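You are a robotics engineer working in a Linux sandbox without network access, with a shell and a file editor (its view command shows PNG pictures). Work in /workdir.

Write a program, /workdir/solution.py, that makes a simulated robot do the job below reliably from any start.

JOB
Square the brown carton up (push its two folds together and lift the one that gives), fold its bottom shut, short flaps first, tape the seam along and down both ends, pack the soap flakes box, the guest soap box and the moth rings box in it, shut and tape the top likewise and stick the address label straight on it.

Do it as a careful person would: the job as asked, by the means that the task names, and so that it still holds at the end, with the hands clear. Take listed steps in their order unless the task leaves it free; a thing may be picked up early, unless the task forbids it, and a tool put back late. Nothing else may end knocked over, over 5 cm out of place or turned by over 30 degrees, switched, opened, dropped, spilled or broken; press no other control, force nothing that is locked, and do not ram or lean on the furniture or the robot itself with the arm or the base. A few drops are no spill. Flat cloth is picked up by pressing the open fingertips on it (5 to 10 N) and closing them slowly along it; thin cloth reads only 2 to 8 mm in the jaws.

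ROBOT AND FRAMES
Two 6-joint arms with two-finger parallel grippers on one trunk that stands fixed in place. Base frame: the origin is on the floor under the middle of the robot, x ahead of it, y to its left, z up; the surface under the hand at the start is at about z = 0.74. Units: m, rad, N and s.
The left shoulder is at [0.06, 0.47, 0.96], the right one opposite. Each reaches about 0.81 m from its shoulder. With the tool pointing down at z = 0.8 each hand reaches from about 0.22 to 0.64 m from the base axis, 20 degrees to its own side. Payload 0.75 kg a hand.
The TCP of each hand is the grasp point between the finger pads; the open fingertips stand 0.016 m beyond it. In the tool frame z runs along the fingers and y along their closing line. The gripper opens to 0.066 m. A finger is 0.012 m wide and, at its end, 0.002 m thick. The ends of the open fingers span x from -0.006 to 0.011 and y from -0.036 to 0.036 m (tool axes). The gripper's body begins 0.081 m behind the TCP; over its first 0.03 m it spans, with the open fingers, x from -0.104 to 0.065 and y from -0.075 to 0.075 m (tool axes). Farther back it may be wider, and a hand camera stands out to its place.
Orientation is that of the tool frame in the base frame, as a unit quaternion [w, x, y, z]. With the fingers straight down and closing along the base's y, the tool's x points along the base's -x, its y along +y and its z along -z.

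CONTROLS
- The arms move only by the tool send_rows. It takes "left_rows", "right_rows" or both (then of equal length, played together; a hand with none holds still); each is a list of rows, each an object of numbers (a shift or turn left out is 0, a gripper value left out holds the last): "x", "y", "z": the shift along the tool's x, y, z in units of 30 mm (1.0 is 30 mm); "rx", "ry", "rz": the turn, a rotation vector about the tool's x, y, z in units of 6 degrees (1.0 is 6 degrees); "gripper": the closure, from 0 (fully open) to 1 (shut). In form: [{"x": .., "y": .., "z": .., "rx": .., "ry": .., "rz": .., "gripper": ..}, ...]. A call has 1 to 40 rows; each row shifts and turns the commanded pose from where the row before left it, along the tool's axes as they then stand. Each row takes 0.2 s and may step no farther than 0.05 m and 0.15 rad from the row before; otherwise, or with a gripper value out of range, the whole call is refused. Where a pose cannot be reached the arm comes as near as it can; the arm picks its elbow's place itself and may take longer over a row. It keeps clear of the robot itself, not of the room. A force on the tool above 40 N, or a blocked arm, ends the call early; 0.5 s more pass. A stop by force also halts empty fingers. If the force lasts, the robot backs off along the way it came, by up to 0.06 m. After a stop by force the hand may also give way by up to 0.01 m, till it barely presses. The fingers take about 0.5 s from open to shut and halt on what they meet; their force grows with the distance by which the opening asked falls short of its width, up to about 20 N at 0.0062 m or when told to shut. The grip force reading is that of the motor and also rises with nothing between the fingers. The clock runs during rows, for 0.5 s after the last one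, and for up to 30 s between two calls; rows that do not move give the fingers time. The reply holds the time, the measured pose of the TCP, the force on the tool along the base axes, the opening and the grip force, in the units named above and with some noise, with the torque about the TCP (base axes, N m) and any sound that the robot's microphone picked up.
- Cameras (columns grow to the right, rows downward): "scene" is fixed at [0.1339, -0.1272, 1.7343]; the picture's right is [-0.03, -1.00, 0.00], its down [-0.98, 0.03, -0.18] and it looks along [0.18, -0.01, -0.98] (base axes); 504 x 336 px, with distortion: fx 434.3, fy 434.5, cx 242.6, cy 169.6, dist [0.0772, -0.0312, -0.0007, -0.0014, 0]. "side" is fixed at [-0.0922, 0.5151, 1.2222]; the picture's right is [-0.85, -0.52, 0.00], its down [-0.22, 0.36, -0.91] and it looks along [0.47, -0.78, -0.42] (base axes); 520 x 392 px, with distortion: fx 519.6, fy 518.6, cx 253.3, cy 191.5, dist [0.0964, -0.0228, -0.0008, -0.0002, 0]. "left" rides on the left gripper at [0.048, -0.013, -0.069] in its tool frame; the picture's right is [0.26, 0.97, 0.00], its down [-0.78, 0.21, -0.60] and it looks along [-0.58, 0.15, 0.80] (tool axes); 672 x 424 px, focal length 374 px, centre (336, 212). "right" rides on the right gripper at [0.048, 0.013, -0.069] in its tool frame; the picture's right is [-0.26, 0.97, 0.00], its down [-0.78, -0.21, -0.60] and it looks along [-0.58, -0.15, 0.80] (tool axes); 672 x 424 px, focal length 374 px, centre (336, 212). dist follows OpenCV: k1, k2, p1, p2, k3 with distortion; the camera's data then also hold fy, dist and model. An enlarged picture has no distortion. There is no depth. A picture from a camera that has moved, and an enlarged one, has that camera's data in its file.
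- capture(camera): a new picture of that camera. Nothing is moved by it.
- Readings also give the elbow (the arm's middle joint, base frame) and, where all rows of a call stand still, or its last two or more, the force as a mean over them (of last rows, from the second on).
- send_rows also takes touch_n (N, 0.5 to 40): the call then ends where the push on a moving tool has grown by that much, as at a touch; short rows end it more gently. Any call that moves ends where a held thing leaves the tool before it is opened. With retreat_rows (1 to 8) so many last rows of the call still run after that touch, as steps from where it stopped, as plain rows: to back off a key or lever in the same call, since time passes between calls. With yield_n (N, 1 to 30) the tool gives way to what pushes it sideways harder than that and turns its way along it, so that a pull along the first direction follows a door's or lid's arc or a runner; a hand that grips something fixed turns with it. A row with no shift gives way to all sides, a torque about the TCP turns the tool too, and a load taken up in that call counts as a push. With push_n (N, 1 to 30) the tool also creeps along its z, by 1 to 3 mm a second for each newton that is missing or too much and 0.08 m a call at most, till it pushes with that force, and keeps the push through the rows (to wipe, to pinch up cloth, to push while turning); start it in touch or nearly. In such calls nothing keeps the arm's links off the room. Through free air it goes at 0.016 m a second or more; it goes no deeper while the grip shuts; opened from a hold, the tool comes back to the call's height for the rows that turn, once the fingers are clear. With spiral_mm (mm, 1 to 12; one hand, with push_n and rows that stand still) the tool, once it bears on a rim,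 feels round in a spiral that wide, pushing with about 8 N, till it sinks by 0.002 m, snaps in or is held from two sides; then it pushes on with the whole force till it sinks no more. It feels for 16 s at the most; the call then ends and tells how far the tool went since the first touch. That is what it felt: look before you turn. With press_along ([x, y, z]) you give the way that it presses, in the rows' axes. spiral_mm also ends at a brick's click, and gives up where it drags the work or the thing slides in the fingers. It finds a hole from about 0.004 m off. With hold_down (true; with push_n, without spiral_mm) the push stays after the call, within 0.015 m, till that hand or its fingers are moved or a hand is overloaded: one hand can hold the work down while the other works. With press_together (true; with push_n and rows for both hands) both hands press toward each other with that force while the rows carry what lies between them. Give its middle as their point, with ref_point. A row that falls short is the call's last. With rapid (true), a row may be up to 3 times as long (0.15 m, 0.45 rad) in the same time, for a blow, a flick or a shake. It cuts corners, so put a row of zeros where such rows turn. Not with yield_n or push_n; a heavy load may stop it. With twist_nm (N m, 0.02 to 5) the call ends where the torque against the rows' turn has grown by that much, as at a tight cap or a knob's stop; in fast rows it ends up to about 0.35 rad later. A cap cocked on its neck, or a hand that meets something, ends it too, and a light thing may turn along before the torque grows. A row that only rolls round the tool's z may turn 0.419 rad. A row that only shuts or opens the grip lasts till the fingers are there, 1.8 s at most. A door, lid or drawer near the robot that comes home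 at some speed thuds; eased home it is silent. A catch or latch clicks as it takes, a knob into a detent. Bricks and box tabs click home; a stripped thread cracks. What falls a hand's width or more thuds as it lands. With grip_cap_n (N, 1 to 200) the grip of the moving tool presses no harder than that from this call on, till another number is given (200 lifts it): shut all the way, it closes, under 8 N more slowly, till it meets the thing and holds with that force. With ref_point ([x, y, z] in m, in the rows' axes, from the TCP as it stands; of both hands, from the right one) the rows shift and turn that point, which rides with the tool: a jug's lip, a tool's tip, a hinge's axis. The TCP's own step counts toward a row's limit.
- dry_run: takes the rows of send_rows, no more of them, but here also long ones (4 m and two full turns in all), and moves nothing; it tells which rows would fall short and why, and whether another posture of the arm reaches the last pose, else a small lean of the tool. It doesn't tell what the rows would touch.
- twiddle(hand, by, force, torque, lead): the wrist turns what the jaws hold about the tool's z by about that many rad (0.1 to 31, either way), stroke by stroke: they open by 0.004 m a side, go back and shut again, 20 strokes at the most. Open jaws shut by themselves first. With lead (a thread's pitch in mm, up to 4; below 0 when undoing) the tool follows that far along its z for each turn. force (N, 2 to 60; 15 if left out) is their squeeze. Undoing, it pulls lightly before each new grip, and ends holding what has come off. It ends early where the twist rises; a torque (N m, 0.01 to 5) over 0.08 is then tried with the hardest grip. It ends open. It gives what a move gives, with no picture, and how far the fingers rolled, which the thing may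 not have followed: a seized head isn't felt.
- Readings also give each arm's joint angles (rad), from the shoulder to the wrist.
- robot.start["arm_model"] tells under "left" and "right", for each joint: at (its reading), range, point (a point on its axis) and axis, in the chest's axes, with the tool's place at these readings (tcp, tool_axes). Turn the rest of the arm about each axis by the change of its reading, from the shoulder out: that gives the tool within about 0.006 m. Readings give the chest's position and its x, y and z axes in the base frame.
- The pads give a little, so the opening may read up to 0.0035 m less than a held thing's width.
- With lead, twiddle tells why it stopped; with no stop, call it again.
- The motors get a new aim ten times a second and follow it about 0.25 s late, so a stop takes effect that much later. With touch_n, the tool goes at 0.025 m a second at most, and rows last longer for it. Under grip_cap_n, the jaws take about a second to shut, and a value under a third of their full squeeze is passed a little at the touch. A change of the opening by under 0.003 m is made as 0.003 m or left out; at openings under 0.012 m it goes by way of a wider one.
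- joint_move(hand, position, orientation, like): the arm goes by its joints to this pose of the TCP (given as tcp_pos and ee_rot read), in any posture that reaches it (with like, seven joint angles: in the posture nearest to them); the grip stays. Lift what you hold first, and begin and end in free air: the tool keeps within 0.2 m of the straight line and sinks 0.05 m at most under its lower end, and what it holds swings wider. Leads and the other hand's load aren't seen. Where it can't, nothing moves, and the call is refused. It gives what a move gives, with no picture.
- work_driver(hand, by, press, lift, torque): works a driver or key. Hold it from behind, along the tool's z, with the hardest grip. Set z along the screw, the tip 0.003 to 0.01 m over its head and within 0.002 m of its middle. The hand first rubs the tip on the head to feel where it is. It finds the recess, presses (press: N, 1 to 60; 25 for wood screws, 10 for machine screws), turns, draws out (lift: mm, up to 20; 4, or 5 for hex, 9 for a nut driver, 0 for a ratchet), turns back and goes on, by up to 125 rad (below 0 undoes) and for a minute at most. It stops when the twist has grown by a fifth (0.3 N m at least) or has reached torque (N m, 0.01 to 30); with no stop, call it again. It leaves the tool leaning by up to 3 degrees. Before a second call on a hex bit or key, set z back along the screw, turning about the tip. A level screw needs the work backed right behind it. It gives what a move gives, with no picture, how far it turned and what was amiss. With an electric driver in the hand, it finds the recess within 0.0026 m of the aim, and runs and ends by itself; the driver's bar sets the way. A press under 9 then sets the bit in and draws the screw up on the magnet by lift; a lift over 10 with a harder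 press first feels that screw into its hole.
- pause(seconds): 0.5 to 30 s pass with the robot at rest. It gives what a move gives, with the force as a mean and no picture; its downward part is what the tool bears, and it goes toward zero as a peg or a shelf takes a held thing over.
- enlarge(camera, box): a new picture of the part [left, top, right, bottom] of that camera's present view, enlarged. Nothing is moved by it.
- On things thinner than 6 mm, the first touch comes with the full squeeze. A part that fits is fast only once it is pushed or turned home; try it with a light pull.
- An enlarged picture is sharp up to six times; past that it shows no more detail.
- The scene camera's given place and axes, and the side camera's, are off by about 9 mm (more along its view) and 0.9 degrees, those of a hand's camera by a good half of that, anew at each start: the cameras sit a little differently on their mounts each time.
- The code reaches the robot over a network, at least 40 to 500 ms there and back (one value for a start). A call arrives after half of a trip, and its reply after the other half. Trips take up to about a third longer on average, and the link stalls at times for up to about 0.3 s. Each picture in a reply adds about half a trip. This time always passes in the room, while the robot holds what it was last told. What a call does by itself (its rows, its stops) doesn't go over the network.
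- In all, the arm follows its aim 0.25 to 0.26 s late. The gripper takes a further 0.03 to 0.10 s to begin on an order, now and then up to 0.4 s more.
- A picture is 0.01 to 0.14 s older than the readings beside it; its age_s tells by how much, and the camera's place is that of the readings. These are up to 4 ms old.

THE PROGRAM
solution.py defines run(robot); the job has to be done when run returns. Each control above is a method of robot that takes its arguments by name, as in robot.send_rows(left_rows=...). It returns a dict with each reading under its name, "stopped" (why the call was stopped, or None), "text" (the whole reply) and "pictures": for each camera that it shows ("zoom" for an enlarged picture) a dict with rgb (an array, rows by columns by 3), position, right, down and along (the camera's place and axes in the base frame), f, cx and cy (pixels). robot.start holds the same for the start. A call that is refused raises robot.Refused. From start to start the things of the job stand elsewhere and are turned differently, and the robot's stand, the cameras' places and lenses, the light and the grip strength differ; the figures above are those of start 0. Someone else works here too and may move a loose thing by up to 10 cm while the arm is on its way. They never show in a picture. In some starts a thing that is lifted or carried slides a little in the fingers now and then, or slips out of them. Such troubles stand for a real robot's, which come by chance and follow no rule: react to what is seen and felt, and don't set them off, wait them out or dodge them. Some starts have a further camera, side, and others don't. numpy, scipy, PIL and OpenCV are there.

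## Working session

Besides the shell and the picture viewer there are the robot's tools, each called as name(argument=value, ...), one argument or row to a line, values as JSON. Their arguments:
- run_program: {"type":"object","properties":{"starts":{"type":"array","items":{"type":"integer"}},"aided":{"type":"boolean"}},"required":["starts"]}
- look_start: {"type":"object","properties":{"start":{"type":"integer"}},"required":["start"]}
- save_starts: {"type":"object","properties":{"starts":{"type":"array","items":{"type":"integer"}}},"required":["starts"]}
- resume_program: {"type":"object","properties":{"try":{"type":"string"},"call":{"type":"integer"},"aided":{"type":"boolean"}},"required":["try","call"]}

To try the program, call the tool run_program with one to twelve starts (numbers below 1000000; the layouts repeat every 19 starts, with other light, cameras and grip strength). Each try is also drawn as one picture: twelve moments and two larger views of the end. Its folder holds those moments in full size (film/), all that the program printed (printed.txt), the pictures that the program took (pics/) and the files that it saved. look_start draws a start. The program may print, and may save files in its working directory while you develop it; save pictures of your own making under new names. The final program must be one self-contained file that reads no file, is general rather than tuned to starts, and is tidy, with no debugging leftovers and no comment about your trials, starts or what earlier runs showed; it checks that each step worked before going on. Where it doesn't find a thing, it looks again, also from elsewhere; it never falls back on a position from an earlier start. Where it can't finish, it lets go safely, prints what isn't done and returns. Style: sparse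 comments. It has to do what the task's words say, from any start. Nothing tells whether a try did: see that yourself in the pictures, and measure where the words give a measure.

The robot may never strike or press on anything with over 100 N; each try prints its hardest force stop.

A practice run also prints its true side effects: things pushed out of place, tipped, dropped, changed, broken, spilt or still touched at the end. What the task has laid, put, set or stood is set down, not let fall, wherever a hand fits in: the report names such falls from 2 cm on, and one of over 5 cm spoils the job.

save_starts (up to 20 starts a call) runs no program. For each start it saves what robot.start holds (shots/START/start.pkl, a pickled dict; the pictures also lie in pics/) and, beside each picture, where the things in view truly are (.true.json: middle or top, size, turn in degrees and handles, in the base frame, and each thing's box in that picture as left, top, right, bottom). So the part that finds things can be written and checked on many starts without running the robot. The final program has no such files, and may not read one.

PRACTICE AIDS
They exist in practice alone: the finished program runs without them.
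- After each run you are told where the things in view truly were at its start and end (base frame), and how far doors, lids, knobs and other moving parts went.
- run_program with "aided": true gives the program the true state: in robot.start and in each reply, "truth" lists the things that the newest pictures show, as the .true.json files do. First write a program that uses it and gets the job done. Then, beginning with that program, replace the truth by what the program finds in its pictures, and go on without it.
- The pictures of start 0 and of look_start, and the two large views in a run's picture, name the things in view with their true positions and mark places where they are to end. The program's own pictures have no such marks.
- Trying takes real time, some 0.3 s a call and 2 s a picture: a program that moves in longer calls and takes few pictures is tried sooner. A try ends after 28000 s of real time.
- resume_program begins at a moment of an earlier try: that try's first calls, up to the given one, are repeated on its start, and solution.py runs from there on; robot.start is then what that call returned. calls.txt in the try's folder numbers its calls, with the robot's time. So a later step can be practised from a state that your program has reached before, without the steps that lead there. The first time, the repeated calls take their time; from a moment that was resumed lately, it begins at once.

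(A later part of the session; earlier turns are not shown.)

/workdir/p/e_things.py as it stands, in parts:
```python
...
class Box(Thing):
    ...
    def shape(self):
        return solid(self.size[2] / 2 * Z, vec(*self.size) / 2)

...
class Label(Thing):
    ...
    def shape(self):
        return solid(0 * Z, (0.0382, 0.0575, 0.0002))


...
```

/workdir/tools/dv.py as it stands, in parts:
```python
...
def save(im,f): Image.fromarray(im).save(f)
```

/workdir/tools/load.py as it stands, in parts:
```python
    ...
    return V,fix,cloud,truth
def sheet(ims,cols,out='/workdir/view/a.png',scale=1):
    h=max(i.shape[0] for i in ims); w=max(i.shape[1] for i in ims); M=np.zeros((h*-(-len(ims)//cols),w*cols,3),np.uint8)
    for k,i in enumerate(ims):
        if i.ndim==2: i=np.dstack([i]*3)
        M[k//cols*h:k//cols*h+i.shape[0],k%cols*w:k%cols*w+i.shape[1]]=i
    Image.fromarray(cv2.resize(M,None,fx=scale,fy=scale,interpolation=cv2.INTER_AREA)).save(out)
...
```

run_program(
  starts=[82,83,84,85,86,87,88,89,90,91],
)

```text
start 82: the program ran to its end; ended at 1650 s after 829 calls; force stops 0; side effects: none; picture: runs/100_start82/film.png
truly, at the start (base frame, m): brown carton middle [0.375, -0.055, 0.742], turned -94.0 degrees; soap flakes box middle [0.381, 0.119, 0.77], turned -148.0 degrees; brown carton inside top [0.333, -0.052, 0.818], turned -94.0 degrees; guest soap box middle [0.365, 0.24, 0.76], turned 172.0 degrees; moth rings box middle [0.243, 0.165, 0.771], turned -102.0 degrees; address label middle [0.513, 0.165, 0.815], turned -86.0 degrees; brown carton left bottom flap middle [0.295, -0.02, 0.748], turned to 0.0 degrees (shut 90.0, open 0.0); label feeder middle [0.538, 0.167, 0.777], turned -86.0 degrees; brown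 carton front bottom flap middle [0.289, -0.05, 0.742], turned to 0.0 degrees (shut 90.0, open 0.0); brown carton left wall middle [0.377, -0.025, 0.748], turned to 2.0 degrees (shut 90.0, open 0.0); brown carton back bottom flap middle [0.279, -0.199, 0.751], turned to 0.0 degrees (shut 90.0, open 0.0); brown carton back wall middle [0.366, -0.205, 0.751], turned to 178.0 degrees (shut 90.0, open 0.0); brown carton right bottom flap middle [0.281, -0.229, 0.744], turned to -0.0 degrees (shut 90.0, open 0.0); brown carton right wall middle [0.364, -0.235, 0.744], turned to 2.0 degrees (shut 90.0, open 0.0); brown carton left top flap middle [0.46, -0.031, 0.748], turned to 0.0 degrees (shut 90.0, open 0.0); brown carton front top flap middle [0.462, -0.061, 0.742], turned to 0.0 degrees (shut 90.0, open 0.0)
truly, at the end (base frame, m): brown carton middle [0.43, -0.148, 0.79], turned -90.0 degrees; soap flakes box middle [0.365, -0.191, 0.777], turned 90.0 degrees; brown carton inside top [0.354, -0.148, 0.748], turned -90.0 degrees; guest soap box middle [0.328, -0.114, 0.767], turned -89.0 degrees; moth rings box middle [0.396, -0.115, 0.778], turned -179.0 degrees; address label middle [0.324, -0.144, 0.84], turned -180.0 degrees; red tape gun middle [0.391, -0.469, 0.769], turned 1.0 degrees
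truly, parts that move: brown carton left bottom flap turns from 90 (shut) to 0 (open) degrees: 0 at the start, 0 to 91.7 on the way, 89.7 at the end; brown carton front bottom flap turns from 90 (shut) to 0 (open) degrees: 0 at the start, -5.3 to 90.4 on the way, 90 at the end; brown carton left wall turns from 90 (shut) to 0 (open) degrees: 2 at the start, 2 to 91.8 on the way, 89.2 at the end; brown carton back bottom flap turns from 90 (shut) to 0 (open) degrees: 0 at the start, -4.9 to 90.3 on the way, 90 at the end; brown carton back wall turns from 90 (shut) to 0 (open) degrees: 178 at the start, 88.2 to 178 on the way, 90.8 at the end; brown carton right bottom flap turns from 90 (shut) to 0 (open) degrees: -0 at the start, -0 to 92.2 on the way, 89.7 at the end; brown carton right wall turns from 90 (shut) to 0 (open) degrees: 2 at the start, 2 to 91.8 on the way, 89.2 at the end; brown carton left top flap turns from 90 (shut) to 0 (open) degrees: 0 at the start, -54 to 90 on the way, 89.9 at the end
The carton is packed, taped and labelled.

start 83: the program ran to its end; ended at 1484 s after 851 calls; force stops 0; side effects: none; picture: runs/100_start83/film.png
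truly, at the start (base frame, m): brown carton middle [0.422, -0.251, 0.742], turned -97.0 degrees; soap flakes box middle [0.399, -0.053, 0.77], turned 38.0 degrees; brown carton inside top [0.38, -0.246, 0.818], turned -97.0 degrees; guest soap box middle [0.402, 0.088, 0.76], turned -6.0 degrees; moth rings box middle [0.301, 0.048, 0.771], turned 85.0 degrees; address label middle [0.536, 0.014, 0.815], turned -71.0 degrees; brown carton back top flap middle [0.49, -0.41, 0.751], turned to 0.0 degrees (shut 90.0, open 0.0); carton leaflet middle [0.66, -0.299, 0.873], turned -99.0 degrees; brown carton back wall middle [0.404, -0.399, 0.751], turned to 178.0 degrees (shut 90.0, open 0.0); brown carton front top flap middle [0.508, -0.261, 0.742], turned to 0.0 degrees (shut 90.0, open 0.0); brown carton left top flap middle [0.508, -0.23, 0.748], turned to 0.0 degrees (shut 90.0, open 0.0); label feeder middle [0.561, 0.023, 0.777], turned -71.0 degrees; brown carton left wall middle [0.426, -0.221, 0.748], turned to 2.0 degrees (shut 90.0, open 0.0); brown carton back bottom flap middle [0.319, -0.389, 0.751], turned to 0.0 degrees (shut 90.0, open 0.0); brown carton front bottom flap middle [0.336, -0.24, 0.742], turned to 0.0 degrees (shut 90.0, open 0.0); brown carton left bottom flap middle [0.344, -0.211, 0.748], turned to 0.0 degrees (shut 90.0, open 0.0)
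truly, at the end (base frame, m): brown carton middle [0.379, -0.218, 0.79], turned -92.0 degrees; soap flakes box middle [0.313, -0.259, 0.777], turned -92.0 degrees; brown carton inside top [0.302, -0.215, 0.748], turned -92.0 degrees; guest soap box middle [0.275, -0.18, 0.767], turned -92.0 degrees; moth rings box middle [0.343, -0.186, 0.778], turned -93.0 degrees; address label middle [0.273, -0.216, 0.84], turned 179.0 degrees; red tape gun middle [0.384, -0.64, 0.769], turned -13.0 degrees; brown carton right top flap middle [0.298, -0.287, 0.834], turned to 89.9 degrees (shut 90.0, open 0.0)
truly, parts that move: brown carton back top flap turns from 90 (shut) to 0 (open) degrees: 0 at the start, -44.2 to 90.3 on the way, 90.2 at the end; brown carton back wall turns from 90 (shut) to 0 (open) degrees: 178 at the start, 87.1 to 178 on the way, 92.6 at the end; brown carton front top flap turns from 90 (shut) to 0 (open) degrees: 0 at the start, -45.3 to 90.3 on the way, 90.1 at the end; brown carton left top flap turns from 90 (shut) to 0 (open) degrees: 0 at the start, -53.5 to 90 on the way, 89.9 at the end; brown carton left wall turns from 90 (shut) to 0 (open) degrees: 2 at the start, 2 to 92.9 on the way, 87.4 at the end; brown carton back bottom flap turns from 90 (shut) to 0 (open) degrees: 0 at the start, -4.7 to 90.3 on the way, 90 at the end; brown carton front bottom flap turns from 90 (shut) to 0 (open) degrees: 0 at the start, -5.7 to 90.4 on the way, 90 at the end; brown carton left bottom flap turns from 90 (shut) to 0 (open) degrees: 0 at the start, 0 to 94.1 on the way, 89.7 at the end
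Try 1 of 6: the soap flakes box has moved.
The carton is packed, taped and labelled.

start 84: the program ran to its end; ended at 1472 s after 860 calls; force stops 0; side effects: none; picture: runs/100_start84/film.png
truly, at the start (base frame, m): brown carton middle [0.39, -0.2, 0.742], turned -90.0 degrees; soap flakes box middle [0.393, 0.028, 0.77], turned -172.0 degrees; brown carton inside top [0.348, -0.2, 0.818], turned -90.0 degrees; guest soap box middle [0.339, 0.153, 0.76], turned 6.0 degrees; moth rings box middle [0.275, 0.06, 0.771], turned -90.0 degrees; address label middle [0.494, 0.06, 0.815], turned -90.0 degrees; brown carton back wall middle [0.39, -0.35, 0.751], turned to 178.0 degrees (shut 90.0, open 0.0); brown carton back bottom flap middle [0.304, -0.35, 0.751], turned to 0.0 degrees (shut 90.0, open 0.0); brown carton back top flap middle [0.477, -0.35, 0.751], turned to 0.0 degrees (shut 90.0, open 0.0); brown carton right bottom flap middle [0.308, -0.38, 0.744], turned to -0.0 degrees (shut 90.0, open 0.0); brown carton left wall middle [0.39, -0.17, 0.748], turned to 2.0 degrees (shut 90.0, open 0.0); brown carton front bottom flap middle [0.304, -0.2, 0.742], turned to 0.0 degrees (shut 90.0, open 0.0); brown carton front top flap middle [0.477, -0.2, 0.742], turned to 0.0 degrees (shut 90.0, open 0.0); brown carton left bottom flap middle [0.308, -0.17, 0.748], turned to 0.0 degrees (shut 90.0, open 0.0); brown carton left top flap middle [0.473, -0.17, 0.748], turned to 0.0 degrees (shut 90.0, open 0.0); label feeder middle [0.52, 0.06, 0.777], turned -90.0 degrees
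truly, at the end (base frame, m): brown carton middle [0.42, -0.17, 0.79], turned -96.0 degrees; soap flakes box middle [0.351, -0.203, 0.777], turned 83.0 degrees; brown carton inside top [0.344, -0.162, 0.748], turned -96.0 degrees; guest soap box middle [0.322, -0.124, 0.767], turned -97.0 degrees; moth rings box middle [0.389, -0.133, 0.778], turned 174.0 degrees; address label middle [0.316, -0.158, 0.84], turned 173.0 degrees; red tape gun middle [0.407, -0.568, 0.769], turned 0.0 degrees
truly, parts that move: brown carton back wall turns from 90 (shut) to 0 (open) degrees: 178 at the start, 88.5 to 178 on the way, 90.6 at the end; brown carton back bottom flap turns from 90 (shut) to 0 (open) degrees: 0 at the start, -5 to 90.3 on the way, 90 at the end; brown carton back top flap turns from 90 (shut) to 0 (open) degrees: 0 at the start, -43.1 to 90.3 on the way, 90.2 at the end; brown carton right bottom flap turns from 90 (shut) to 0 (open) degrees: -0 at the start, -0 to 90.7 on the way, 89.7 at the end; brown carton left wall turns from 90 (shut) to 0 (open) degrees: 2 at the start, 2 to 91.5 on the way, 89.4 at the end; brown carton front bottom flap turns from 90 (shut) to 0 (open) degrees: 0 at the start, -5.9 to 90.3 on the way, 90 at the end; brown carton front top flap turns from 90 (shut) to 0 (open) degrees: 0 at the start, -45.6 to 90.3 on the way, 90.2 at the end; brown carton left bottom flap turns from 90 (shut) to 0 (open) degrees: 0 at the start, 0 to 90.4 on the way, 89.7 at the end
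Try 1 of 6: the guest soap box is not in the hand.
Try 2 of 6: the soap flakes box has moved.
The carton is packed, taped and labelled.

start 85: the program ran to its end; ended at 2252 s after 1056 calls; force stops 0; side effects: none; picture: runs/100_start85/film.png
truly, at the start (base frame, m): brown carton middle [0.349, -0.131, 0.742], turned -93.0 degrees; soap flakes box middle [0.337, 0.082, 0.77], turned -97.0 degrees; brown carton inside top [0.307, -0.128, 0.818], turned -93.0 degrees; guest soap box middle [0.336, 0.19, 0.76], turned -134.0 degrees; moth rings box middle [0.225, 0.115, 0.771], turned -115.0 degrees; address label middle [0.486, 0.107, 0.815], turned -75.0 degrees; brown carton left wall middle [0.351, -0.101, 0.748], turned to 2.0 degrees (shut 90.0, open 0.0); brown carton left bottom flap middle [0.268, -0.096, 0.748], turned to 0.0 degrees (shut 90.0, open 0.0); label feeder middle [0.511, 0.114, 0.777], turned -75.0 degrees; brown carton front bottom flap middle [0.263, -0.126, 0.742], turned to 0.0 degrees (shut 90.0, open 0.0); brown carton left top flap middle [0.433, -0.106, 0.748], turned to 0.0 degrees (shut 90.0, open 0.0); brown carton back wall middle [0.34, -0.28, 0.751], turned to 178.0 degrees (shut 90.0, open 0.0); brown carton front top flap middle [0.435, -0.136, 0.742], turned to 0.0 degrees (shut 90.0, open 0.0); brown carton back bottom flap middle [0.254, -0.275, 0.751], turned to 0.0 degrees (shut 90.0, open 0.0); brown carton back top flap middle [0.426, -0.286, 0.751], turned to 0.0 degrees (shut 90.0, open 0.0); carton leaflet middle [0.592, -0.22, 0.873], turned -85.0 degrees
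truly, at the end (base frame, m): brown carton middle [0.261, -0.126, 0.864], turned -93.0 degrees; soap flakes box middle [0.44, 0.302, 0.77], turned -134.0 degrees; brown carton inside top [0.337, -0.13, 0.906], turned -93.0 degrees; guest soap box middle [0.338, 0.425, 0.76], turned -88.0 degrees; moth rings box middle [0.24, 0.349, 0.771], turned -89.0 degrees; address label middle [0.486, 0.107, 0.815], turned -75.0 degrees; brown carton right bottom flap middle [0.335, -0.202, 0.908], turned to 89.7 degrees (shut 90.0, open 0.0)
truly, parts that move: brown carton left wall turns from 90 (shut) to 0 (open) degrees: 2 at the start, 2 to 92.1 on the way, 87.8 at the end; brown carton left bottom flap turns from 90 (shut) to 0 (open) degrees: 0 at the start, 0 to 94.6 on the way, 89.7 at the end; brown carton front bottom flap turns from 90 (shut) to 0 (open) degrees: 0 at the start, -5.7 to 90.4 on the way, 89.7 at the end; brown carton left top flap turns from 90 (shut) to 0 (open) degrees: 0 at the start, 0 to 0 on the way, -0 at the end; brown carton back wall turns from 90 (shut) to 0 (open) degrees: 178 at the start, 87.9 to 178 on the way, 92.2 at the end; brown carton front top flap turns from 90 (shut) to 0 (open) degrees: 0 at the start, -0.8 to 2.5 on the way, 1.1 at the end; brown carton back bottom flap turns from 90 (shut) to 0 (open) degrees: 0 at the start, -5.3 to 90 on the way, 89.7 at the end; brown carton back top flap turns from 90 (shut) to 0 (open) degrees: 0 at the start, -3.1 to 2.8 on the way, -0.4 at the end
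Try 1 of 6: the right hand was stopped on its way.
Try 2 of 6: tape is missing on the right and left.
Try 3 of 6: tape is missing on the right and left.
Try 4 of 6: tape is missing on the right and left.
Try 5 of 6: tape is missing on the right and left.
Try 6 of 6: a hand was stopped.
Could not tape the bottom: every try failed.
Not done: tape the bottom; turn the carton over; spread the top flaps; pack the soap flakes box; pack the guest soap box; pack the moth rings box; fold the top shut; tape the top; stick the label on; check the label; take the hands away

start 86: the program ran to its end; ended at 1643 s after 800 calls; force stops 0; side effects: none; picture: runs/100_start86/film.png
truly, at the start (base frame, m): brown carton middle [0.423, -0.125, 0.742], turned -118.0 degrees; soap flakes box middle [0.401, 0.093, 0.77], turned -168.0 degrees; brown carton inside top [0.386, -0.105, 0.818], turned -118.0 degrees; guest soap box middle [0.402, 0.199, 0.76], turned -47.0 degrees; moth rings box middle [0.302, 0.177, 0.771], turned 36.0 degrees; address label middle [0.517, 0.182, 0.815], turned -98.0 degrees; brown carton back bottom flap middle [0.277, -0.217, 0.751], turned to 0.0 degrees (shut 90.0, open 0.0); brown carton back wall middle [0.354, -0.257, 0.751], turned to 178.0 degrees (shut 90.0, open 0.0); brown carton front bottom flap middle [0.347, -0.085, 0.742], turned to 0.0 degrees (shut 90.0, open 0.0); brown carton left bottom flap middle [0.364, -0.06, 0.748], turned to 0.0 degrees (shut 90.0, open 0.0); brown carton right bottom flap middle [0.267, -0.246, 0.744], turned to -0.0 degrees (shut 90.0, open 0.0); brown carton left wall middle [0.437, -0.098, 0.748], turned to 2.0 degrees (shut 90.0, open 0.0); brown carton right wall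 middle [0.339, -0.284, 0.744], turned to 2.0 degrees (shut 90.0, open 0.0); label feeder middle [0.543, 0.179, 0.777], turned -98.0 degrees; brown carton back top flap middle [0.43, -0.297, 0.751], turned to 0.0 degrees (shut 90.0, open 0.0); brown carton front top flap middle [0.5, -0.165, 0.742], turned to 0.0 degrees (shut 90.0, open 0.0)
truly, at the end (base frame, m): brown carton middle [0.43, -0.156, 0.79], turned -89.0 degrees; soap flakes box middle [0.37, -0.196, 0.777], turned 91.0 degrees; brown carton inside top [0.353, -0.157, 0.748], turned -89.0 degrees; guest soap box middle [0.325, -0.122, 0.767], turned -89.0 degrees; moth rings box middle [0.393, -0.124, 0.778], turned 1.0 degrees; address label middle [0.322, -0.154, 0.84], turned -180.0 degrees; red tape gun middle [0.39, -0.497, 0.769], turned -19.0 degrees
truly, parts that move: brown carton back bottom flap turns from 90 (shut) to 0 (open) degrees: 0 at the start, -5.3 to 90.3 on the way, 90 at the end; brown carton back wall turns from 90 (shut) to 0 (open) degrees: 178 at the start, 88.3 to 178 on the way, 90.5 at the end; brown carton front bottom flap turns from 90 (shut) to 0 (open) degrees: 0 at the start, -5.3 to 90.4 on the way, 90 at the end; brown carton left bottom flap turns from 90 (shut) to 0 (open) degrees: 0 at the start, 0 to 94.6 on the way, 89.7 at the end; brown carton right bottom flap turns from 90 (shut) to 0 (open) degrees: -0 at the start, -0 to 94.5 on the way, 89.7 at the end; brown carton left wall turns from 90 (shut) to 0 (open) degrees: 2 at the start, 2 to 91.7 on the way, 89.5 at the end; brown carton right wall turns from 90 (shut) to 0 (open) degrees: 2 at the start, 2 to 91.7 on the way, 89.5 at the end; brown carton back top flap turns from 90 (shut) to 0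 (open) degrees: 0 at the start, -45.8 to 90.5 on the way, 90.2 at the end
The carton is packed, taped and labelled.

start 87: the program ran to its end; ended at 1639 s after 797 calls; force stops 0; side effects: none; picture: runs/100_start87/film.png
truly, at the start (base frame, m): brown carton middle [0.468, 0.016, 0.742], turned -83.0 degrees; soap flakes box middle [0.45, 0.187, 0.77], turned -127.0 degrees; brown carton inside top [0.426, 0.011, 0.818], turned -83.0 degrees; guest soap box middle [0.391, 0.293, 0.76], turned 154.0 degrees; moth rings box middle [0.321, 0.185, 0.771], turned -93.0 degrees; address label middle [0.608, 0.225, 0.815], turned -94.0 degrees; brown carton back bottom flap middle [0.4, -0.143, 0.751], turned to 0.0 degrees (shut 90.0, open 0.0); brown carton front bottom flap middle [0.382, 0.006, 0.742], turned to 0.0 degrees (shut 90.0, open 0.0); brown carton left bottom flap middle [0.383, 0.036, 0.748], turned to 0.0 degrees (shut 90.0, open 0.0); brown carton left wall middle [0.465, 0.046, 0.748], turned to 2.0 degrees (shut 90.0, open 0.0); brown carton right bottom flap middle [0.407, -0.172, 0.744], turned to -0.0 degrees (shut 90.0, open 0.0); label feeder middle [0.634, 0.224, 0.777], turned -94.0 degrees; brown carton back wall middle [0.486, -0.133, 0.751], turned to 178.0 degrees (shut 90.0, open 0.0); brown carton left top flap middle [0.547, 0.056, 0.748], turned to 0.0 degrees (shut 90.0, open 0.0); brown carton right wall middle [0.489, -0.163, 0.744], turned to 2.0 degrees (shut 90.0, open 0.0); brown carton front top flap middle [0.554, 0.026, 0.742], turned to 0.0 degrees (shut 90.0, open 0.0)
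truly, at the end (base frame, m): brown carton middle [0.432, -0.166, 0.79], turned -94.0 degrees; soap flakes box middle [0.367, -0.202, 0.777], turned -93.0 degrees; brown carton inside top [0.356, -0.161, 0.748], turned -94.0 degrees; guest soap box middle [0.331, -0.125, 0.767], turned 86.0 degrees; moth rings box middle [0.4, -0.131, 0.778], turned -94.0 degrees; address label middle [0.322, -0.152, 0.84], turned 176.0 degrees
truly, parts that move: brown carton back bottom flap turns from 90 (shut) to 0 (open) degrees: 0 at the start, -3.7 to 90.3 on the way, 90 at the end; brown carton front bottom flap turns from 90 (shut) to 0 (open) degrees: 0 at the start, -6 to 90.3 on the way, 90 at the end; brown carton left bottom flap turns from 90 (shut) to 0 (open) degrees: 0 at the start, 0 to 90 on the way, 89.7 at the end; brown carton left wall turns from 90 (shut) to 0 (open) degrees: 2 at the start, 2 to 90.7 on the way, 89.4 at the end; brown carton right bottom flap turns from 90 (shut) to 0 (open) degrees: -0 at the start, -0 to 94.2 on the way, 89.7 at the end; brown carton back wall turns from 90 (shut) to 0 (open) degrees: 178 at the start, 89.3 to 178 on the way, 90.6 at the end; brown carton left top flap turns from 90 (shut) to 0 (open) degrees: 0 at the start, -56.2 to 90 on the way, 89.9 at the end; brown carton right wall turns from 90 (shut) to 0 (open) degrees: 2 at the start, 2 to 90.7 on the way, 89.4 at the end
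The carton is packed, taped and labelled.

start 88: the program ran to its end; ended at 1515 s after 779 calls; force stops 0; side effects: none; picture: runs/100_start88/film.png
truly, at the start (base frame, m): brown carton middle [0.477, -0.18, 0.742], turned -82.0 degrees; soap flakes box middle [0.41, 0.114, 0.77], turned -94.0 degrees; brown carton inside top [0.435, -0.186, 0.818], turned -82.0 degrees; guest soap box middle [0.448, 0.23, 0.76], turned -92.0 degrees; moth rings box middle [0.322, 0.152, 0.771], turned -96.0 degrees; address label middle [0.553, 0.154, 0.815], turned -76.0 degrees; brown carton left bottom flap middle [0.391, -0.161, 0.748], turned to 0.0 degrees (shut 90.0, open 0.0); brown carton front bottom flap middle [0.391, -0.192, 0.742], turned to 0.0 degrees (shut 90.0, open 0.0); brown carton back bottom flap middle [0.413, -0.34, 0.751], turned to 0.0 degrees (shut 90.0, open 0.0); brown carton left wall middle [0.472, -0.15, 0.748], turned to 2.0 degrees (shut 90.0, open 0.0); brown carton right bottom flap middle [0.421, -0.369, 0.744], turned to -0.0 degrees (shut 90.0, open 0.0); brown carton back wall middle [0.498, -0.328, 0.751], turned to 178.0 degrees (shut 90.0, open 0.0); label feeder middle [0.578, 0.16, 0.777], turned -76.0 degrees; brown carton left top flap middle [0.554, -0.138, 0.748], turned to 0.0 degrees (shut 90.0, open 0.0); brown carton front top flap middle [0.562, -0.167, 0.742], turned to 0.0 degrees (shut 90.0, open 0.0); brown carton back top flap middle [0.583, -0.316, 0.751], turned to 0.0 degrees (shut 90.0, open 0.0)
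truly, at the end (base frame, m): brown carton middle [0.437, -0.154, 0.79], turned -91.0 degrees; soap flakes box middle [0.37, -0.195, 0.777], turned -92.0 degrees; brown carton inside top [0.36, -0.153, 0.748], turned -91.0 degrees; guest soap box middle [0.332, -0.118, 0.767], turned -91.0 degrees; moth rings box middle [0.402, -0.127, 0.778], turned 179.0 degrees; address label middle [0.33, -0.149, 0.84], turned 179.0 degrees
truly, parts that move: brown carton left bottom flap turns from 90 (shut) to 0 (open) degrees: 0 at the start, 0 to 94.8 on the way, 89.7 at the end; brown carton front bottom flap turns from 90 (shut) to 0 (open) degrees: 0 at the start, -5.5 to 90.4 on the way, 90 at the end; brown carton back bottom flap turns from 90 (shut) to 0 (open) degrees: 0 at the start, -4.4 to 90.2 on the way, 90 at the end; brown carton left wall turns from 90 (shut) to 0 (open) degrees: 2 at the start, 2 to 91.5 on the way, 89.6 at the end; brown carton right bottom flap turns from 90 (shut) to 0 (open) degrees: -0 at the start, -0 to 94.3 on the way, 89.7 at the end; brown carton back wall turns from 90 (shut) to 0 (open) degrees: 178 at the start, 88.5 to 178 on the way, 90.4 at the end; brown carton left top flap turns from 90 (shut) to 0 (open) degrees: 0 at the start, -53.3 to 94.4 on the way, 89.9 at the end; brown carton front top flap turns from 90 (shut) to 0 (open) degrees: 0 at the start, -48.9 to 90.3 on the way, 90.1 at the end
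The carton is packed, taped and labelled.

start 89: the program ran to its end; ended at 1434 s after 792 calls; force stops 0; side effects: none; picture: runs/100_start89/film.png
truly, at the start (base frame, m): brown carton middle [0.403, -0.29, 0.742], turned -105.0 degrees; soap flakes box middle [0.413, -0.044, 0.77], turned -66.0 degrees; brown carton inside top [0.362, -0.279, 0.818], turned -105.0 degrees; guest soap box middle [0.41, 0.059, 0.76], turned 78.0 degrees; moth rings box middle [0.275, 0.005, 0.771], turned -74.0 degrees; address label middle [0.549, 0.026, 0.815], turned -94.0 degrees; brown carton back wall middle [0.364, -0.435, 0.751], turned to 178.0 degrees (shut 90.0, open 0.0); brown carton back bottom flap middle [0.28, -0.413, 0.751], turned to 0.0 degrees (shut 90.0, open 0.0); brown carton back top flap middle [0.447, -0.457, 0.751], turned to 0.0 degrees (shut 90.0, open 0.0); brown carton right bottom flap middle [0.276, -0.443, 0.744], turned to -0.0 degrees (shut 90.0, open 0.0); brown carton left wall middle [0.41, -0.261, 0.748], turned to 2.0 degrees (shut 90.0, open 0.0); brown carton front bottom flap middle [0.319, -0.268, 0.742], turned to 0.0 degrees (shut 90.0, open 0.0); brown carton left bottom flap middle [0.331, -0.24, 0.748], turned to 0.0 degrees (shut 90.0, open 0.0); brown carton front top flap middle [0.486, -0.312, 0.742], turned to 0.0 degrees (shut 90.0, open 0.0); brown carton left top flap middle [0.49, -0.282, 0.748], turned to 0.0 degrees (shut 90.0, open 0.0); carton leaflet middle [0.661, -0.286, 0.873], turned -86.0 degrees
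truly, at the end (base frame, m): brown carton middle [0.436, -0.155, 0.79], turned -91.0 degrees; soap flakes box middle [0.371, -0.194, 0.777], turned -90.0 degrees; brown carton inside top [0.359, -0.153, 0.748], turned -91.0 degrees; guest soap box middle [0.333, -0.118, 0.767], turned 89.0 degrees; moth rings box middle [0.402, -0.121, 0.778], turned -91.0 degrees; address label middle [0.33, -0.15, 0.84], turned 179.0 degrees; red tape gun middle [0.402, -0.652, 0.769], turned -21.0 degrees
truly, parts that move: brown carton back wall turns from 90 (shut) to 0 (open) degrees: 178 at the start, 86.8 to 178 on the way, 90.4 at the end; brown carton back bottom flap turns from 90 (shut) to 0 (open) degrees: 0 at the start, -1.4 to 90.3 on the way, 90 at the end; brown carton back top flap turns from 90 (shut) to 0 (open) degrees: 0 at the start, -44.8 to 90.3 on the way, 90.3 at the end; brown carton right bottom flap turns from 90 (shut) to 0 (open) degrees: -0 at the start, -0 to 94 on the way, 89.7 at the end; brown carton left wall turns from 90 (shut) to 0 (open) degrees: 2 at the start, 2 to 93.3 on the way, 89.6 at the end; brown carton front bottom flap turns from 90 (shut) to 0 (open) degrees: 0 at the start, -4.2 to 90.4 on the way, 90 at the end; brown carton left bottom flap turns from 90 (shut) to 0 (open) degrees: 0 at the start, 0 to 94.1 on the way, 89.7 at the end; brown carton front top flap turns from 90 (shut) to 0 (open) degrees: 0 at the start, -48.4 to 90.3 on the way, 90.2 at the end
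The carton is packed, taped and labelled.

start 90: the program ran to its end; ended at 2141 s after 1248 calls; force stops 0; side effects: none; picture: runs/100_start90/film.png
truly, at the start (base frame, m): brown carton middle [0.402, -0.058, 0.742], turned -70.0 degrees; soap flakes box middle [0.449, 0.158, 0.77], turned -108.0 degrees; brown carton inside top [0.363, -0.072, 0.818], turned -70.0 degrees; guest soap box middle [0.413, 0.255, 0.76], turned -88.0 degrees; moth rings box middle [0.32, 0.122, 0.771], turned -101.0 degrees; address label middle [0.552, 0.153, 0.815], turned -93.0 degrees; brown carton left bottom flap middle [0.314, -0.058, 0.748], turned to 0.0 degrees (shut 90.0, open 0.0); brown carton front bottom flap middle [0.321, -0.087, 0.742], turned to 0.0 degrees (shut 90.0, open 0.0); brown carton left wall middle [0.392, -0.029, 0.748], turned to 2.0 degrees (shut 90.0, open 0.0); brown carton back bottom flap middle [0.373, -0.228, 0.751], turned to 0.0 degrees (shut 90.0, open 0.0); brown carton back wall middle [0.454, -0.198, 0.751], turned to 178.0 degrees (shut 90.0, open 0.0); brown carton right bottom flap middle [0.387, -0.255, 0.744], turned to -0.0 degrees (shut 90.0, open 0.0); brown carton left top flap middle [0.469, -0.001, 0.748], turned to 0.0 degrees (shut 90.0, open 0.0); brown carton front top flap middle [0.483, -0.028, 0.742], turned to 0.0 degrees (shut 90.0, open 0.0); brown carton right wall middle [0.464, -0.227, 0.744], turned to 2.0 degrees (shut 90.0, open 0.0); brown carton back top flap middle [0.535, -0.169, 0.751], turned to 0.0 degrees (shut 90.0, open 0.0)
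truly, at the end (base frame, m): brown carton middle [0.43, -0.151, 0.79], turned -90.0 degrees; soap flakes box middle [0.365, -0.192, 0.772], turned 91.0 degrees; brown carton inside top [0.353, -0.151, 0.748], turned -90.0 degrees; guest soap box middle [0.327, -0.119, 0.767], turned -89.0 degrees; moth rings box middle [0.397, -0.126, 0.777], turned 91.0 degrees; address label middle [0.324, -0.146, 0.84], turned -180.0 degrees
truly, parts that move: brown carton left bottom flap turns from 90 (shut) to 0 (open) degrees: 0 at the start, 0 to 94.6 on the way, 89.7 at the end; brown carton front bottom flap turns from 90 (shut) to 0 (open) degrees: 0 at the start, -5.6 to 90.4 on the way, 90 at the end; brown carton left wall turns from 90 (shut) to 0 (open) degrees: 2 at the start, 2 to 92.2 on the way, 89.3 at the end; brown carton back bottom flap turns from 90 (shut) to 0 (open) degrees: 0 at the start, -5.5 to 90.3 on the way, 90 at the end; brown carton back wall turns from 90 (shut) to 0 (open) degrees: 178 at the start, 87.8 to 178 on the way, 90.7 at the end; brown carton right bottom flap turns from 90 (shut) to 0 (open) degrees: -0 at the start, -0 to 95.3 on the way, 89.7 at the end; brown carton left top flap turns from 90 (shut) to 0 (open) degrees: 0 at the start, -53.7 to 90 on the way, 89.9 at the end; brown carton front top flap turns from 90 (shut) to 0 (open) degrees: 0 at the start, -48.3 to 90.3 on the way, 90.2 at the end
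Try 1 of 6: the soap flakes box is not in the hand.
Try 1 of 6: the soap flakes box is not in the hand.
Try 1 of 6: the moth rings box is not to be seen.
Try 2 of 6: the moth rings box is lost.
Try 1 of 6: the tape does not hold the flaps.
Try 2 of 6: tape is missing on the right.
The carton is packed, taped and labelled.

start 91: the program ran to its end; ended at 1503 s after 791 calls; force stops 0; side effects: none; picture: runs/100_start91/film.png
truly, at the start (base frame, m): brown carton middle [0.433, -0.082, 0.742], turned -91.0 degrees; soap flakes box middle [0.406, 0.098, 0.77], turned -177.0 degrees; brown carton inside top [0.391, -0.082, 0.818], turned -91.0 degrees; guest soap box middle [0.454, 0.224, 0.76], turned -83.0 degrees; moth rings box middle [0.334, 0.135, 0.771], turned -84.0 degrees; address label middle [0.548, 0.181, 0.815], turned -94.0 degrees; brown carton left bottom flap middle [0.351, -0.051, 0.748], turned to 0.0 degrees (shut 90.0, open 0.0); brown carton front bottom flap middle [0.346, -0.081, 0.742], turned to 0.0 degrees (shut 90.0, open 0.0); brown carton back bottom flap middle [0.345, -0.231, 0.751], turned to 0.0 degrees (shut 90.0, open 0.0); brown carton left wall middle [0.433, -0.052, 0.748], turned to 2.0 degrees (shut 90.0, open 0.0); label feeder middle [0.574, 0.179, 0.777], turned -94.0 degrees; brown carton right bottom flap middle [0.349, -0.261, 0.744], turned to -0.0 degrees (shut 90.0, open 0.0); brown carton back wall middle [0.431, -0.232, 0.751], turned to 178.0 degrees (shut 90.0, open 0.0); brown carton left top flap middle [0.516, -0.053, 0.748], turned to 0.0 degrees (shut 90.0, open 0.0); brown carton right wall middle [0.431, -0.262, 0.744], turned to 2.0 degrees (shut 90.0, open 0.0);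 brown carton front top flap middle [0.519, -0.083, 0.742], turned to 0.0 degrees (shut 90.0, open 0.0)
truly, at the end (base frame, m): brown carton middle [0.431, -0.158, 0.79], turned -91.0 degrees; soap flakes box middle [0.366, -0.196, 0.777], turned 89.0 degrees; brown carton inside top [0.354, -0.157, 0.748], turned -91.0 degrees; guest soap box middle [0.326, -0.12, 0.767], turned -91.0 degrees; moth rings box middle [0.397, -0.123, 0.778], turned 178.0 degrees; address label middle [0.324, -0.15, 0.84], turned 178.0 degrees
truly, parts that move: brown carton left bottom flap turns from 90 (shut) to 0 (open) degrees: 0 at the start, 0 to 91.5 on the way, 89.7 at the end; brown carton front bottom flap turns from 90 (shut) to 0 (open) degrees: 0 at the start, -5.7 to 90.4 on the way, 90 at the end; brown carton back bottom flap turns from 90 (shut) to 0 (open) degrees: 0 at the start, -4.3 to 90.3 on the way, 90 at the end; brown carton left wall turns from 90 (shut) to 0 (open) degrees: 2 at the start, 2 to 92.3 on the way, 89.5 at the end; brown carton right bottom flap turns from 90 (shut) to 0 (open) degrees: -0 at the start, -0 to 92.2 on the way, 89.7 at the end; brown carton back wall turns from 90 (shut) to 0 (open) degrees: 178 at the start, 87.8 to 178 on the way, 90.5 at the end; brown carton left top flap turns from 90 (shut) to 0 (open) degrees: 0 at the start, -54 to 90 on the way, 89.9 at the end; brown carton right wall turns from 90 (shut) to 0 (open) degrees: 2 at the start, 2 to 92.2 on the way, 89.5 at the end
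The carton is packed, taped and labelled.
```

```bash
cd /workdir && mkdir -p keep && cp solution.py keep/final_100.py; ls runs/100_start85 runs/100_start85/film; ls runs/100_start85/pics | wc -l; grep -n -i "stop\|refus" runs/100_start85/calls.txt | head; sed -n 1,5p runs/100_start85/calls.txt | cut -c1-200
```

```text
runs/100_start85:
calls.txt
film
film.png
pics
printed.txt
solution.py

runs/100_start85/film:
00_0s.png
01_58s.png
02_120s.png
03_228s.png
04_359s.png
05_553s.png
06_763s.png
07_991s.png
08_1220s.png
09_1512s.png
10_1861s.png
11_2252s.png
700
1 0.9 s joint_move
2 5.5 s send_rows
3 6.7 s joint_move
4 11.0 s send_rows
5 11.4 s enlarge
```

View /workdir/runs/100_start85/film.png

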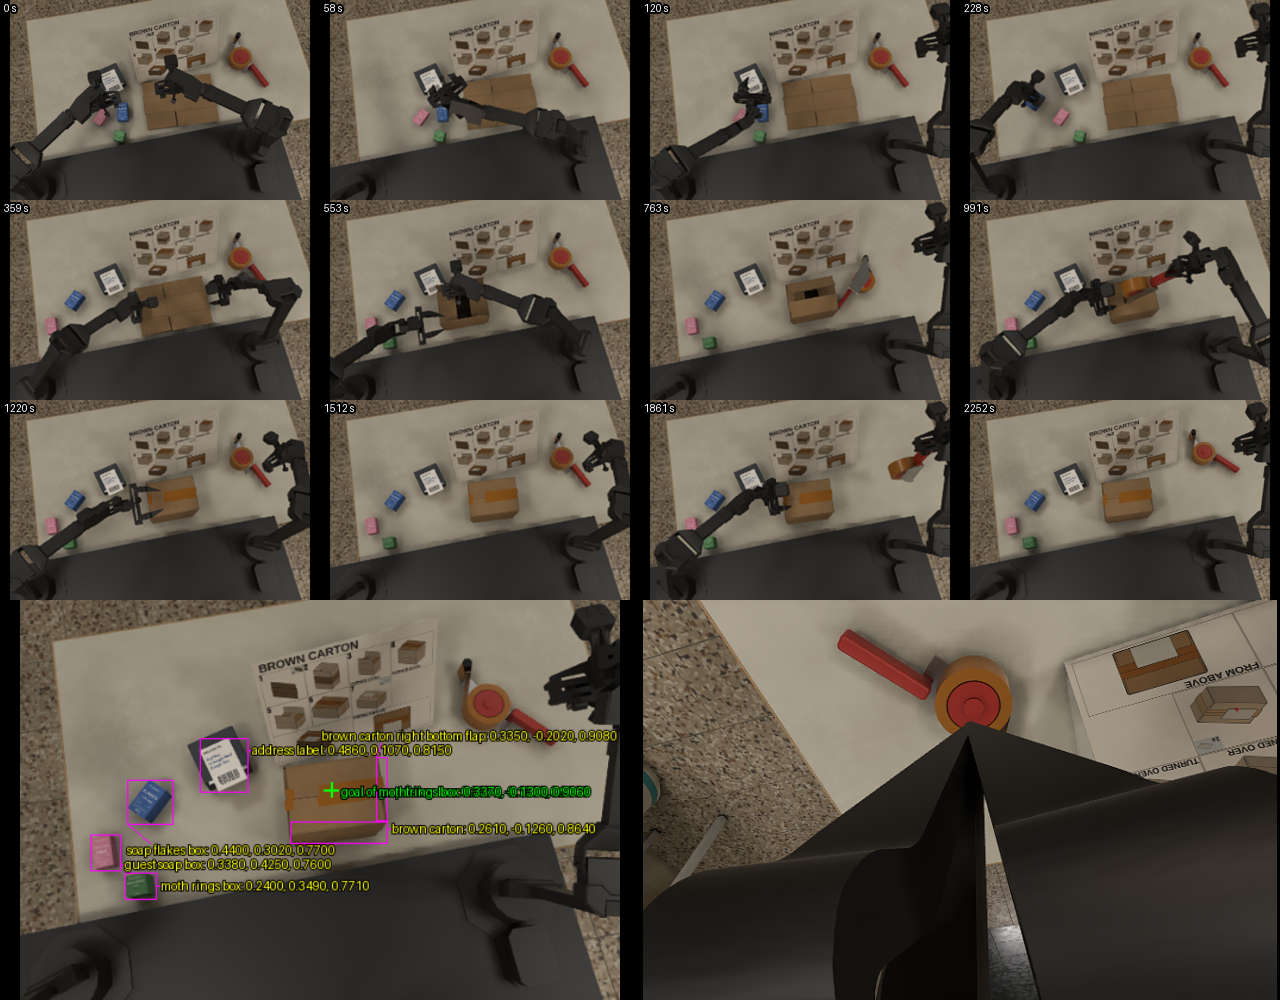

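```bash
cd /workdir && export OMP_NUM_THREADS=1 && python - <<'E'
import glob,re
F=sorted((f for f in glob.glob('runs/100_start85/pics/*.png')),key=lambda f:int(f.split('/')[-1].split('_')[0]))
calls=[l.split() for l in open('runs/100_start85/calls.txt')]
pc=[c for c in calls if c[3] in('capture','enlarge')]
F=[f for f in F if not f.split('/')[-1].startswith('000_')]
print(len(F),len(pc))
print(' '.join(f"{i}:{c[1][:-2]}{f.split('_')[-1][0]}" for i,(f,c) in enumerate(zip(F,pc)) if float(c[1])>640))
E
```

```text
346 346
92:640l 93:641r 94:661z 95:662l 96:663r 97:685z 98:686l 99:686r 100:695z 101:696r 102:700z 103:701r 104:725z 105:725r 106:740z 107:741l 108:748z 109:749l 110:765z 111:767z 112:769z 113:770r 114:778z 115:779r 116:788z 117:788z 118:789z 119:789z 120:799z 121:799r 122:802z 123:803l 124:805z 125:805l 126:808z 127:816z 128:828z 129:829l 130:830r 131:840z 132:840r 133:859z 134:860r 135:870z 136:874z 137:903z 138:904l 139:905r 140:927z 141:928r 142:932z 143:932r 144:937z 145:938r 146:963z 147:963l 148:964r 149:973z 150:974l 151:981z 152:982l 153:1031z 154:1031l 155:1032r 156:1039z 157:1039l 158:1040r 159:1051z 160:1052l 161:1091z 162:1092l 163:1092r 164:1099z 165:1100r 166:1123z 167:1123r 168:1136z 169:1136l 170:1137r 171:1149z 172:1151z 173:1153z 174:1154r 175:1156z 176:1157l 177:1159z 178:1160l 179:1162z 180:1167z 181:1179z 182:1180l 183:1180r 184:1193z 185:1194l 186:1195r 187:1210z 188:1210l 189:1211r 190:1219z 191:1220r 192:1225z 193:1225r 194:1254z 195:1254r 196:1265z 197:1265l 198:1273z 199:1273l 200:1322z 201:1322l 202:1329z 203:1330l 204:1331r 205:1342z 206:1342l 207:1381z 208:1382l 209:1383r 210:1390z 211:1390r 212:1413z 213:1414r 214:1426z 215:1427l 216:1428r 217:1440z 218:1442z 219:1444z 220:1444r 221:1447z 222:1447l 223:1449z 224:1450l 225:1452z 226:1457z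 227:1469z 228:1470l 229:1470r 230:1489z 231:1490r 232:1505z 233:1506r 234:1514z 235:1515r 236:1519z 237:1520r 238:1543z 239:1544r 240:1554z 241:1555l 242:1562z 243:1563l 244:1612z 245:1613l 246:1613r 247:1620z 248:1621l 249:1621r 250:1633z 251:1633l 252:1673z 253:1673l 254:1674r 255:1681z 256:1681r 257:1704z 258:1704r 259:1717z 260:1717l 261:1718r 262:1731z 263:1733z 264:1735z 265:1735r 266:1738z 267:1738l 268:1740z 269:1741l 270:1743z 271:1748z 272:1760z 273:1761l 274:1762r 275:1773z 276:1774l 277:1801z 278:1802l 279:1810z 280:1810r 281:1815z 282:1816r 283:1838z 284:1839r 285:1852z 286:1853l 287:1860z 288:1861l 289:1910z 290:1910l 291:1917z 292:1918l 293:1919r 294:1925z 295:1926l 296:1926r 297:1949z 298:1950r 299:1967z 300:1967l 301:1968r 302:1988z 303:1988l 304:1989r 305:1998z 306:1999r 307:2003z 308:2004r 309:2027z 310:2027r 311:2041z 312:2042l 313:2081z 314:2082l 315:2082r 316:2089z 317:2089r 318:2112z 319:2113r 320:2125z 321:2125l 322:2126r 323:2138z 324:2140z 325:2142z 326:2143r 327:2145z 328:2145l 329:2147z 330:2148l 331:2150z 332:2155z 333:2167z 334:2168l 335:2168r 336:2187z 337:2187l 338:2188r 339:2215z 340:2216l 341:2217r 342:2226z 343:2226r 344:2231z 345:2231r
```

```bash
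cd /workdir && export OMP_NUM_THREADS=1 && cat > tools/pics.py <<'E'
"""pics.py RUN cols i j k ...: sheet of the program's own pictures"""
import sys,glob,cv2,numpy as np
from PIL import Image
run,cols=sys.argv[1],int(sys.argv[2])
F=sorted((f for f in glob.glob(f'/workdir/runs/{run}/pics/*.png') if not f.split('/')[-1].startswith('000_')),key=lambda f:int(f.split('/')[-1].split('_')[0]))
pc=[c for c in (l.split() for l in open(f'/workdir/runs/{run}/calls.txt')) if c[3] in('capture','enlarge')][-len(F):]
if len(sys.argv)==4 and ':' in sys.argv[3]:
    a,b=map(float,sys.argv[3].split(':')); print(' '.join(f"{i}:{c[1][:-2]}{f.split('_')[-1][0]}" for i,(f,c) in enumerate(zip(F,pc)) if a<float(c[1])<b)); sys.exit()
W=1400//cols; H=W*2//3; I=list(map(int,sys.argv[3:])); M=np.zeros((H*-(-len(I)//cols),W*cols,3),np.uint8)
for k,i in enumerate(I):
    im=np.array(Image.open(F[i]).convert('RGB')); s=min(W/im.shape[1],H/im.shape[0]); im=cv2.resize(im,None,fx=s,fy=s,interpolation=cv2.INTER_AREA)[:H,:W].copy()
    cv2.putText(im,f'{i} {pc[i][1]}',(4,14),0,.45,(255,255,0)); M[k//cols*H:k//cols*H+im.shape[0],k%cols*W:k%cols*W+im.shape[1]]=im
Image.fromarray(M).save('/workdir/view/a.png')
E
python tools/pics.py 100_start85 4 144 145 153 155 161 162 164 165 168 169 170 192 193 200 207 208
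```

```text
(no output)
```

View /workdir/view/a.png

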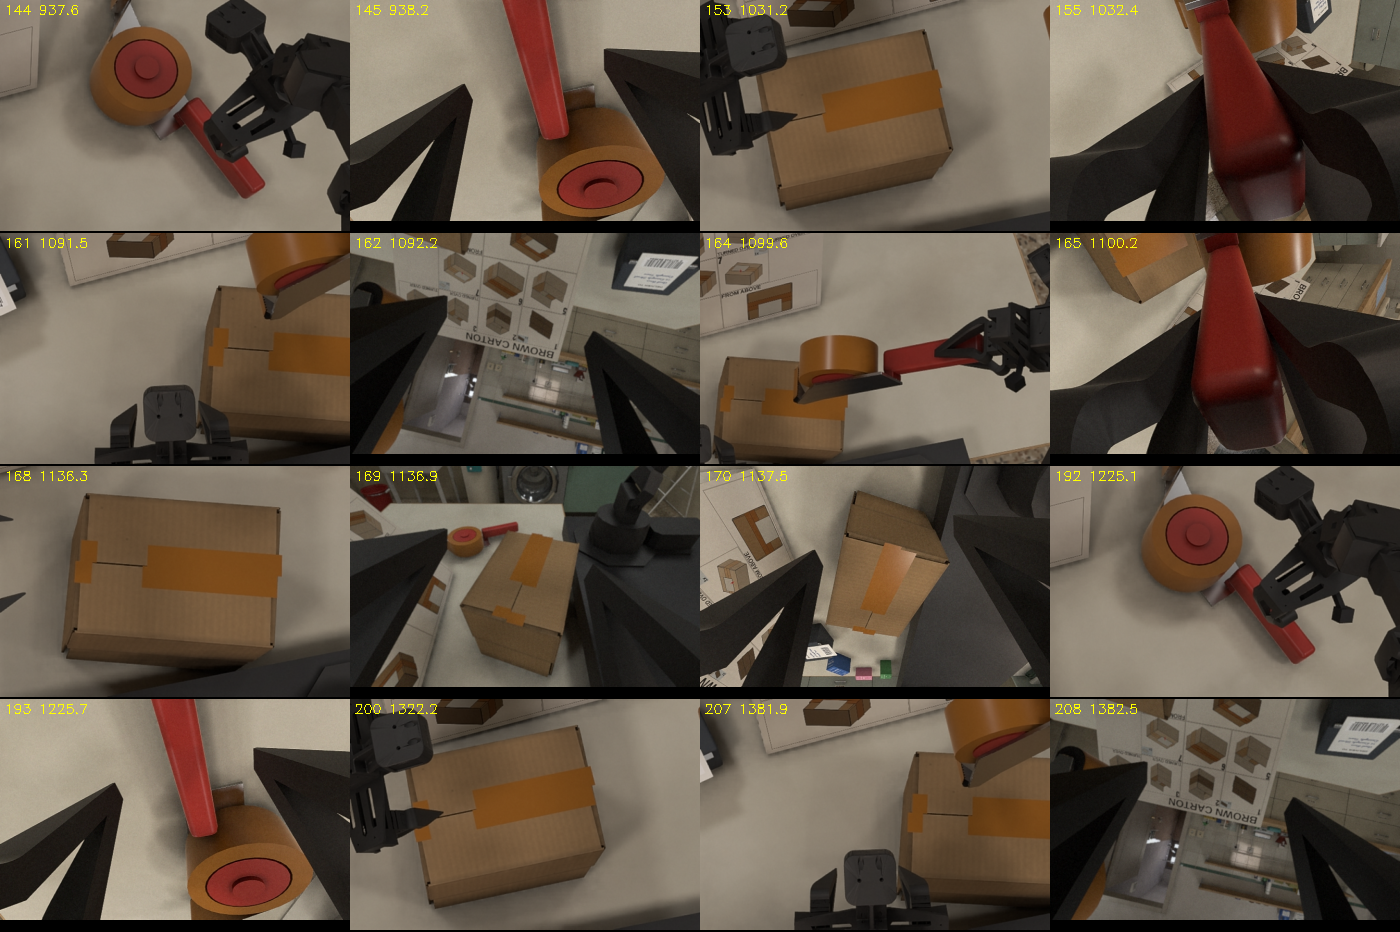

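```bash
cd /workdir && export OMP_NUM_THREADS=1 && python tools/pics.py 100_start86 4 600:900; python tools/pics.py 100_start85 4 104 105 106 107 108 109 110 111 133 134 135 136 146 148 151 152
```

```text
89:606z 90:607l 91:607r 92:624z 93:624l 94:644z 95:645l 96:652z 97:652l 98:653r 99:657z 100:658l 101:658r 102:681z 103:682r 104:697z 105:697l 106:704z 107:705l 108:743z 109:743l 110:744r 111:751z 112:751l 113:752r 114:763z 115:763l 116:802z 117:802l 118:803r 119:808z 120:809l 121:809r 122:829z 123:830r 124:843z 125:844l 126:844r 127:858z 128:859l 129:881z 130:881l
```

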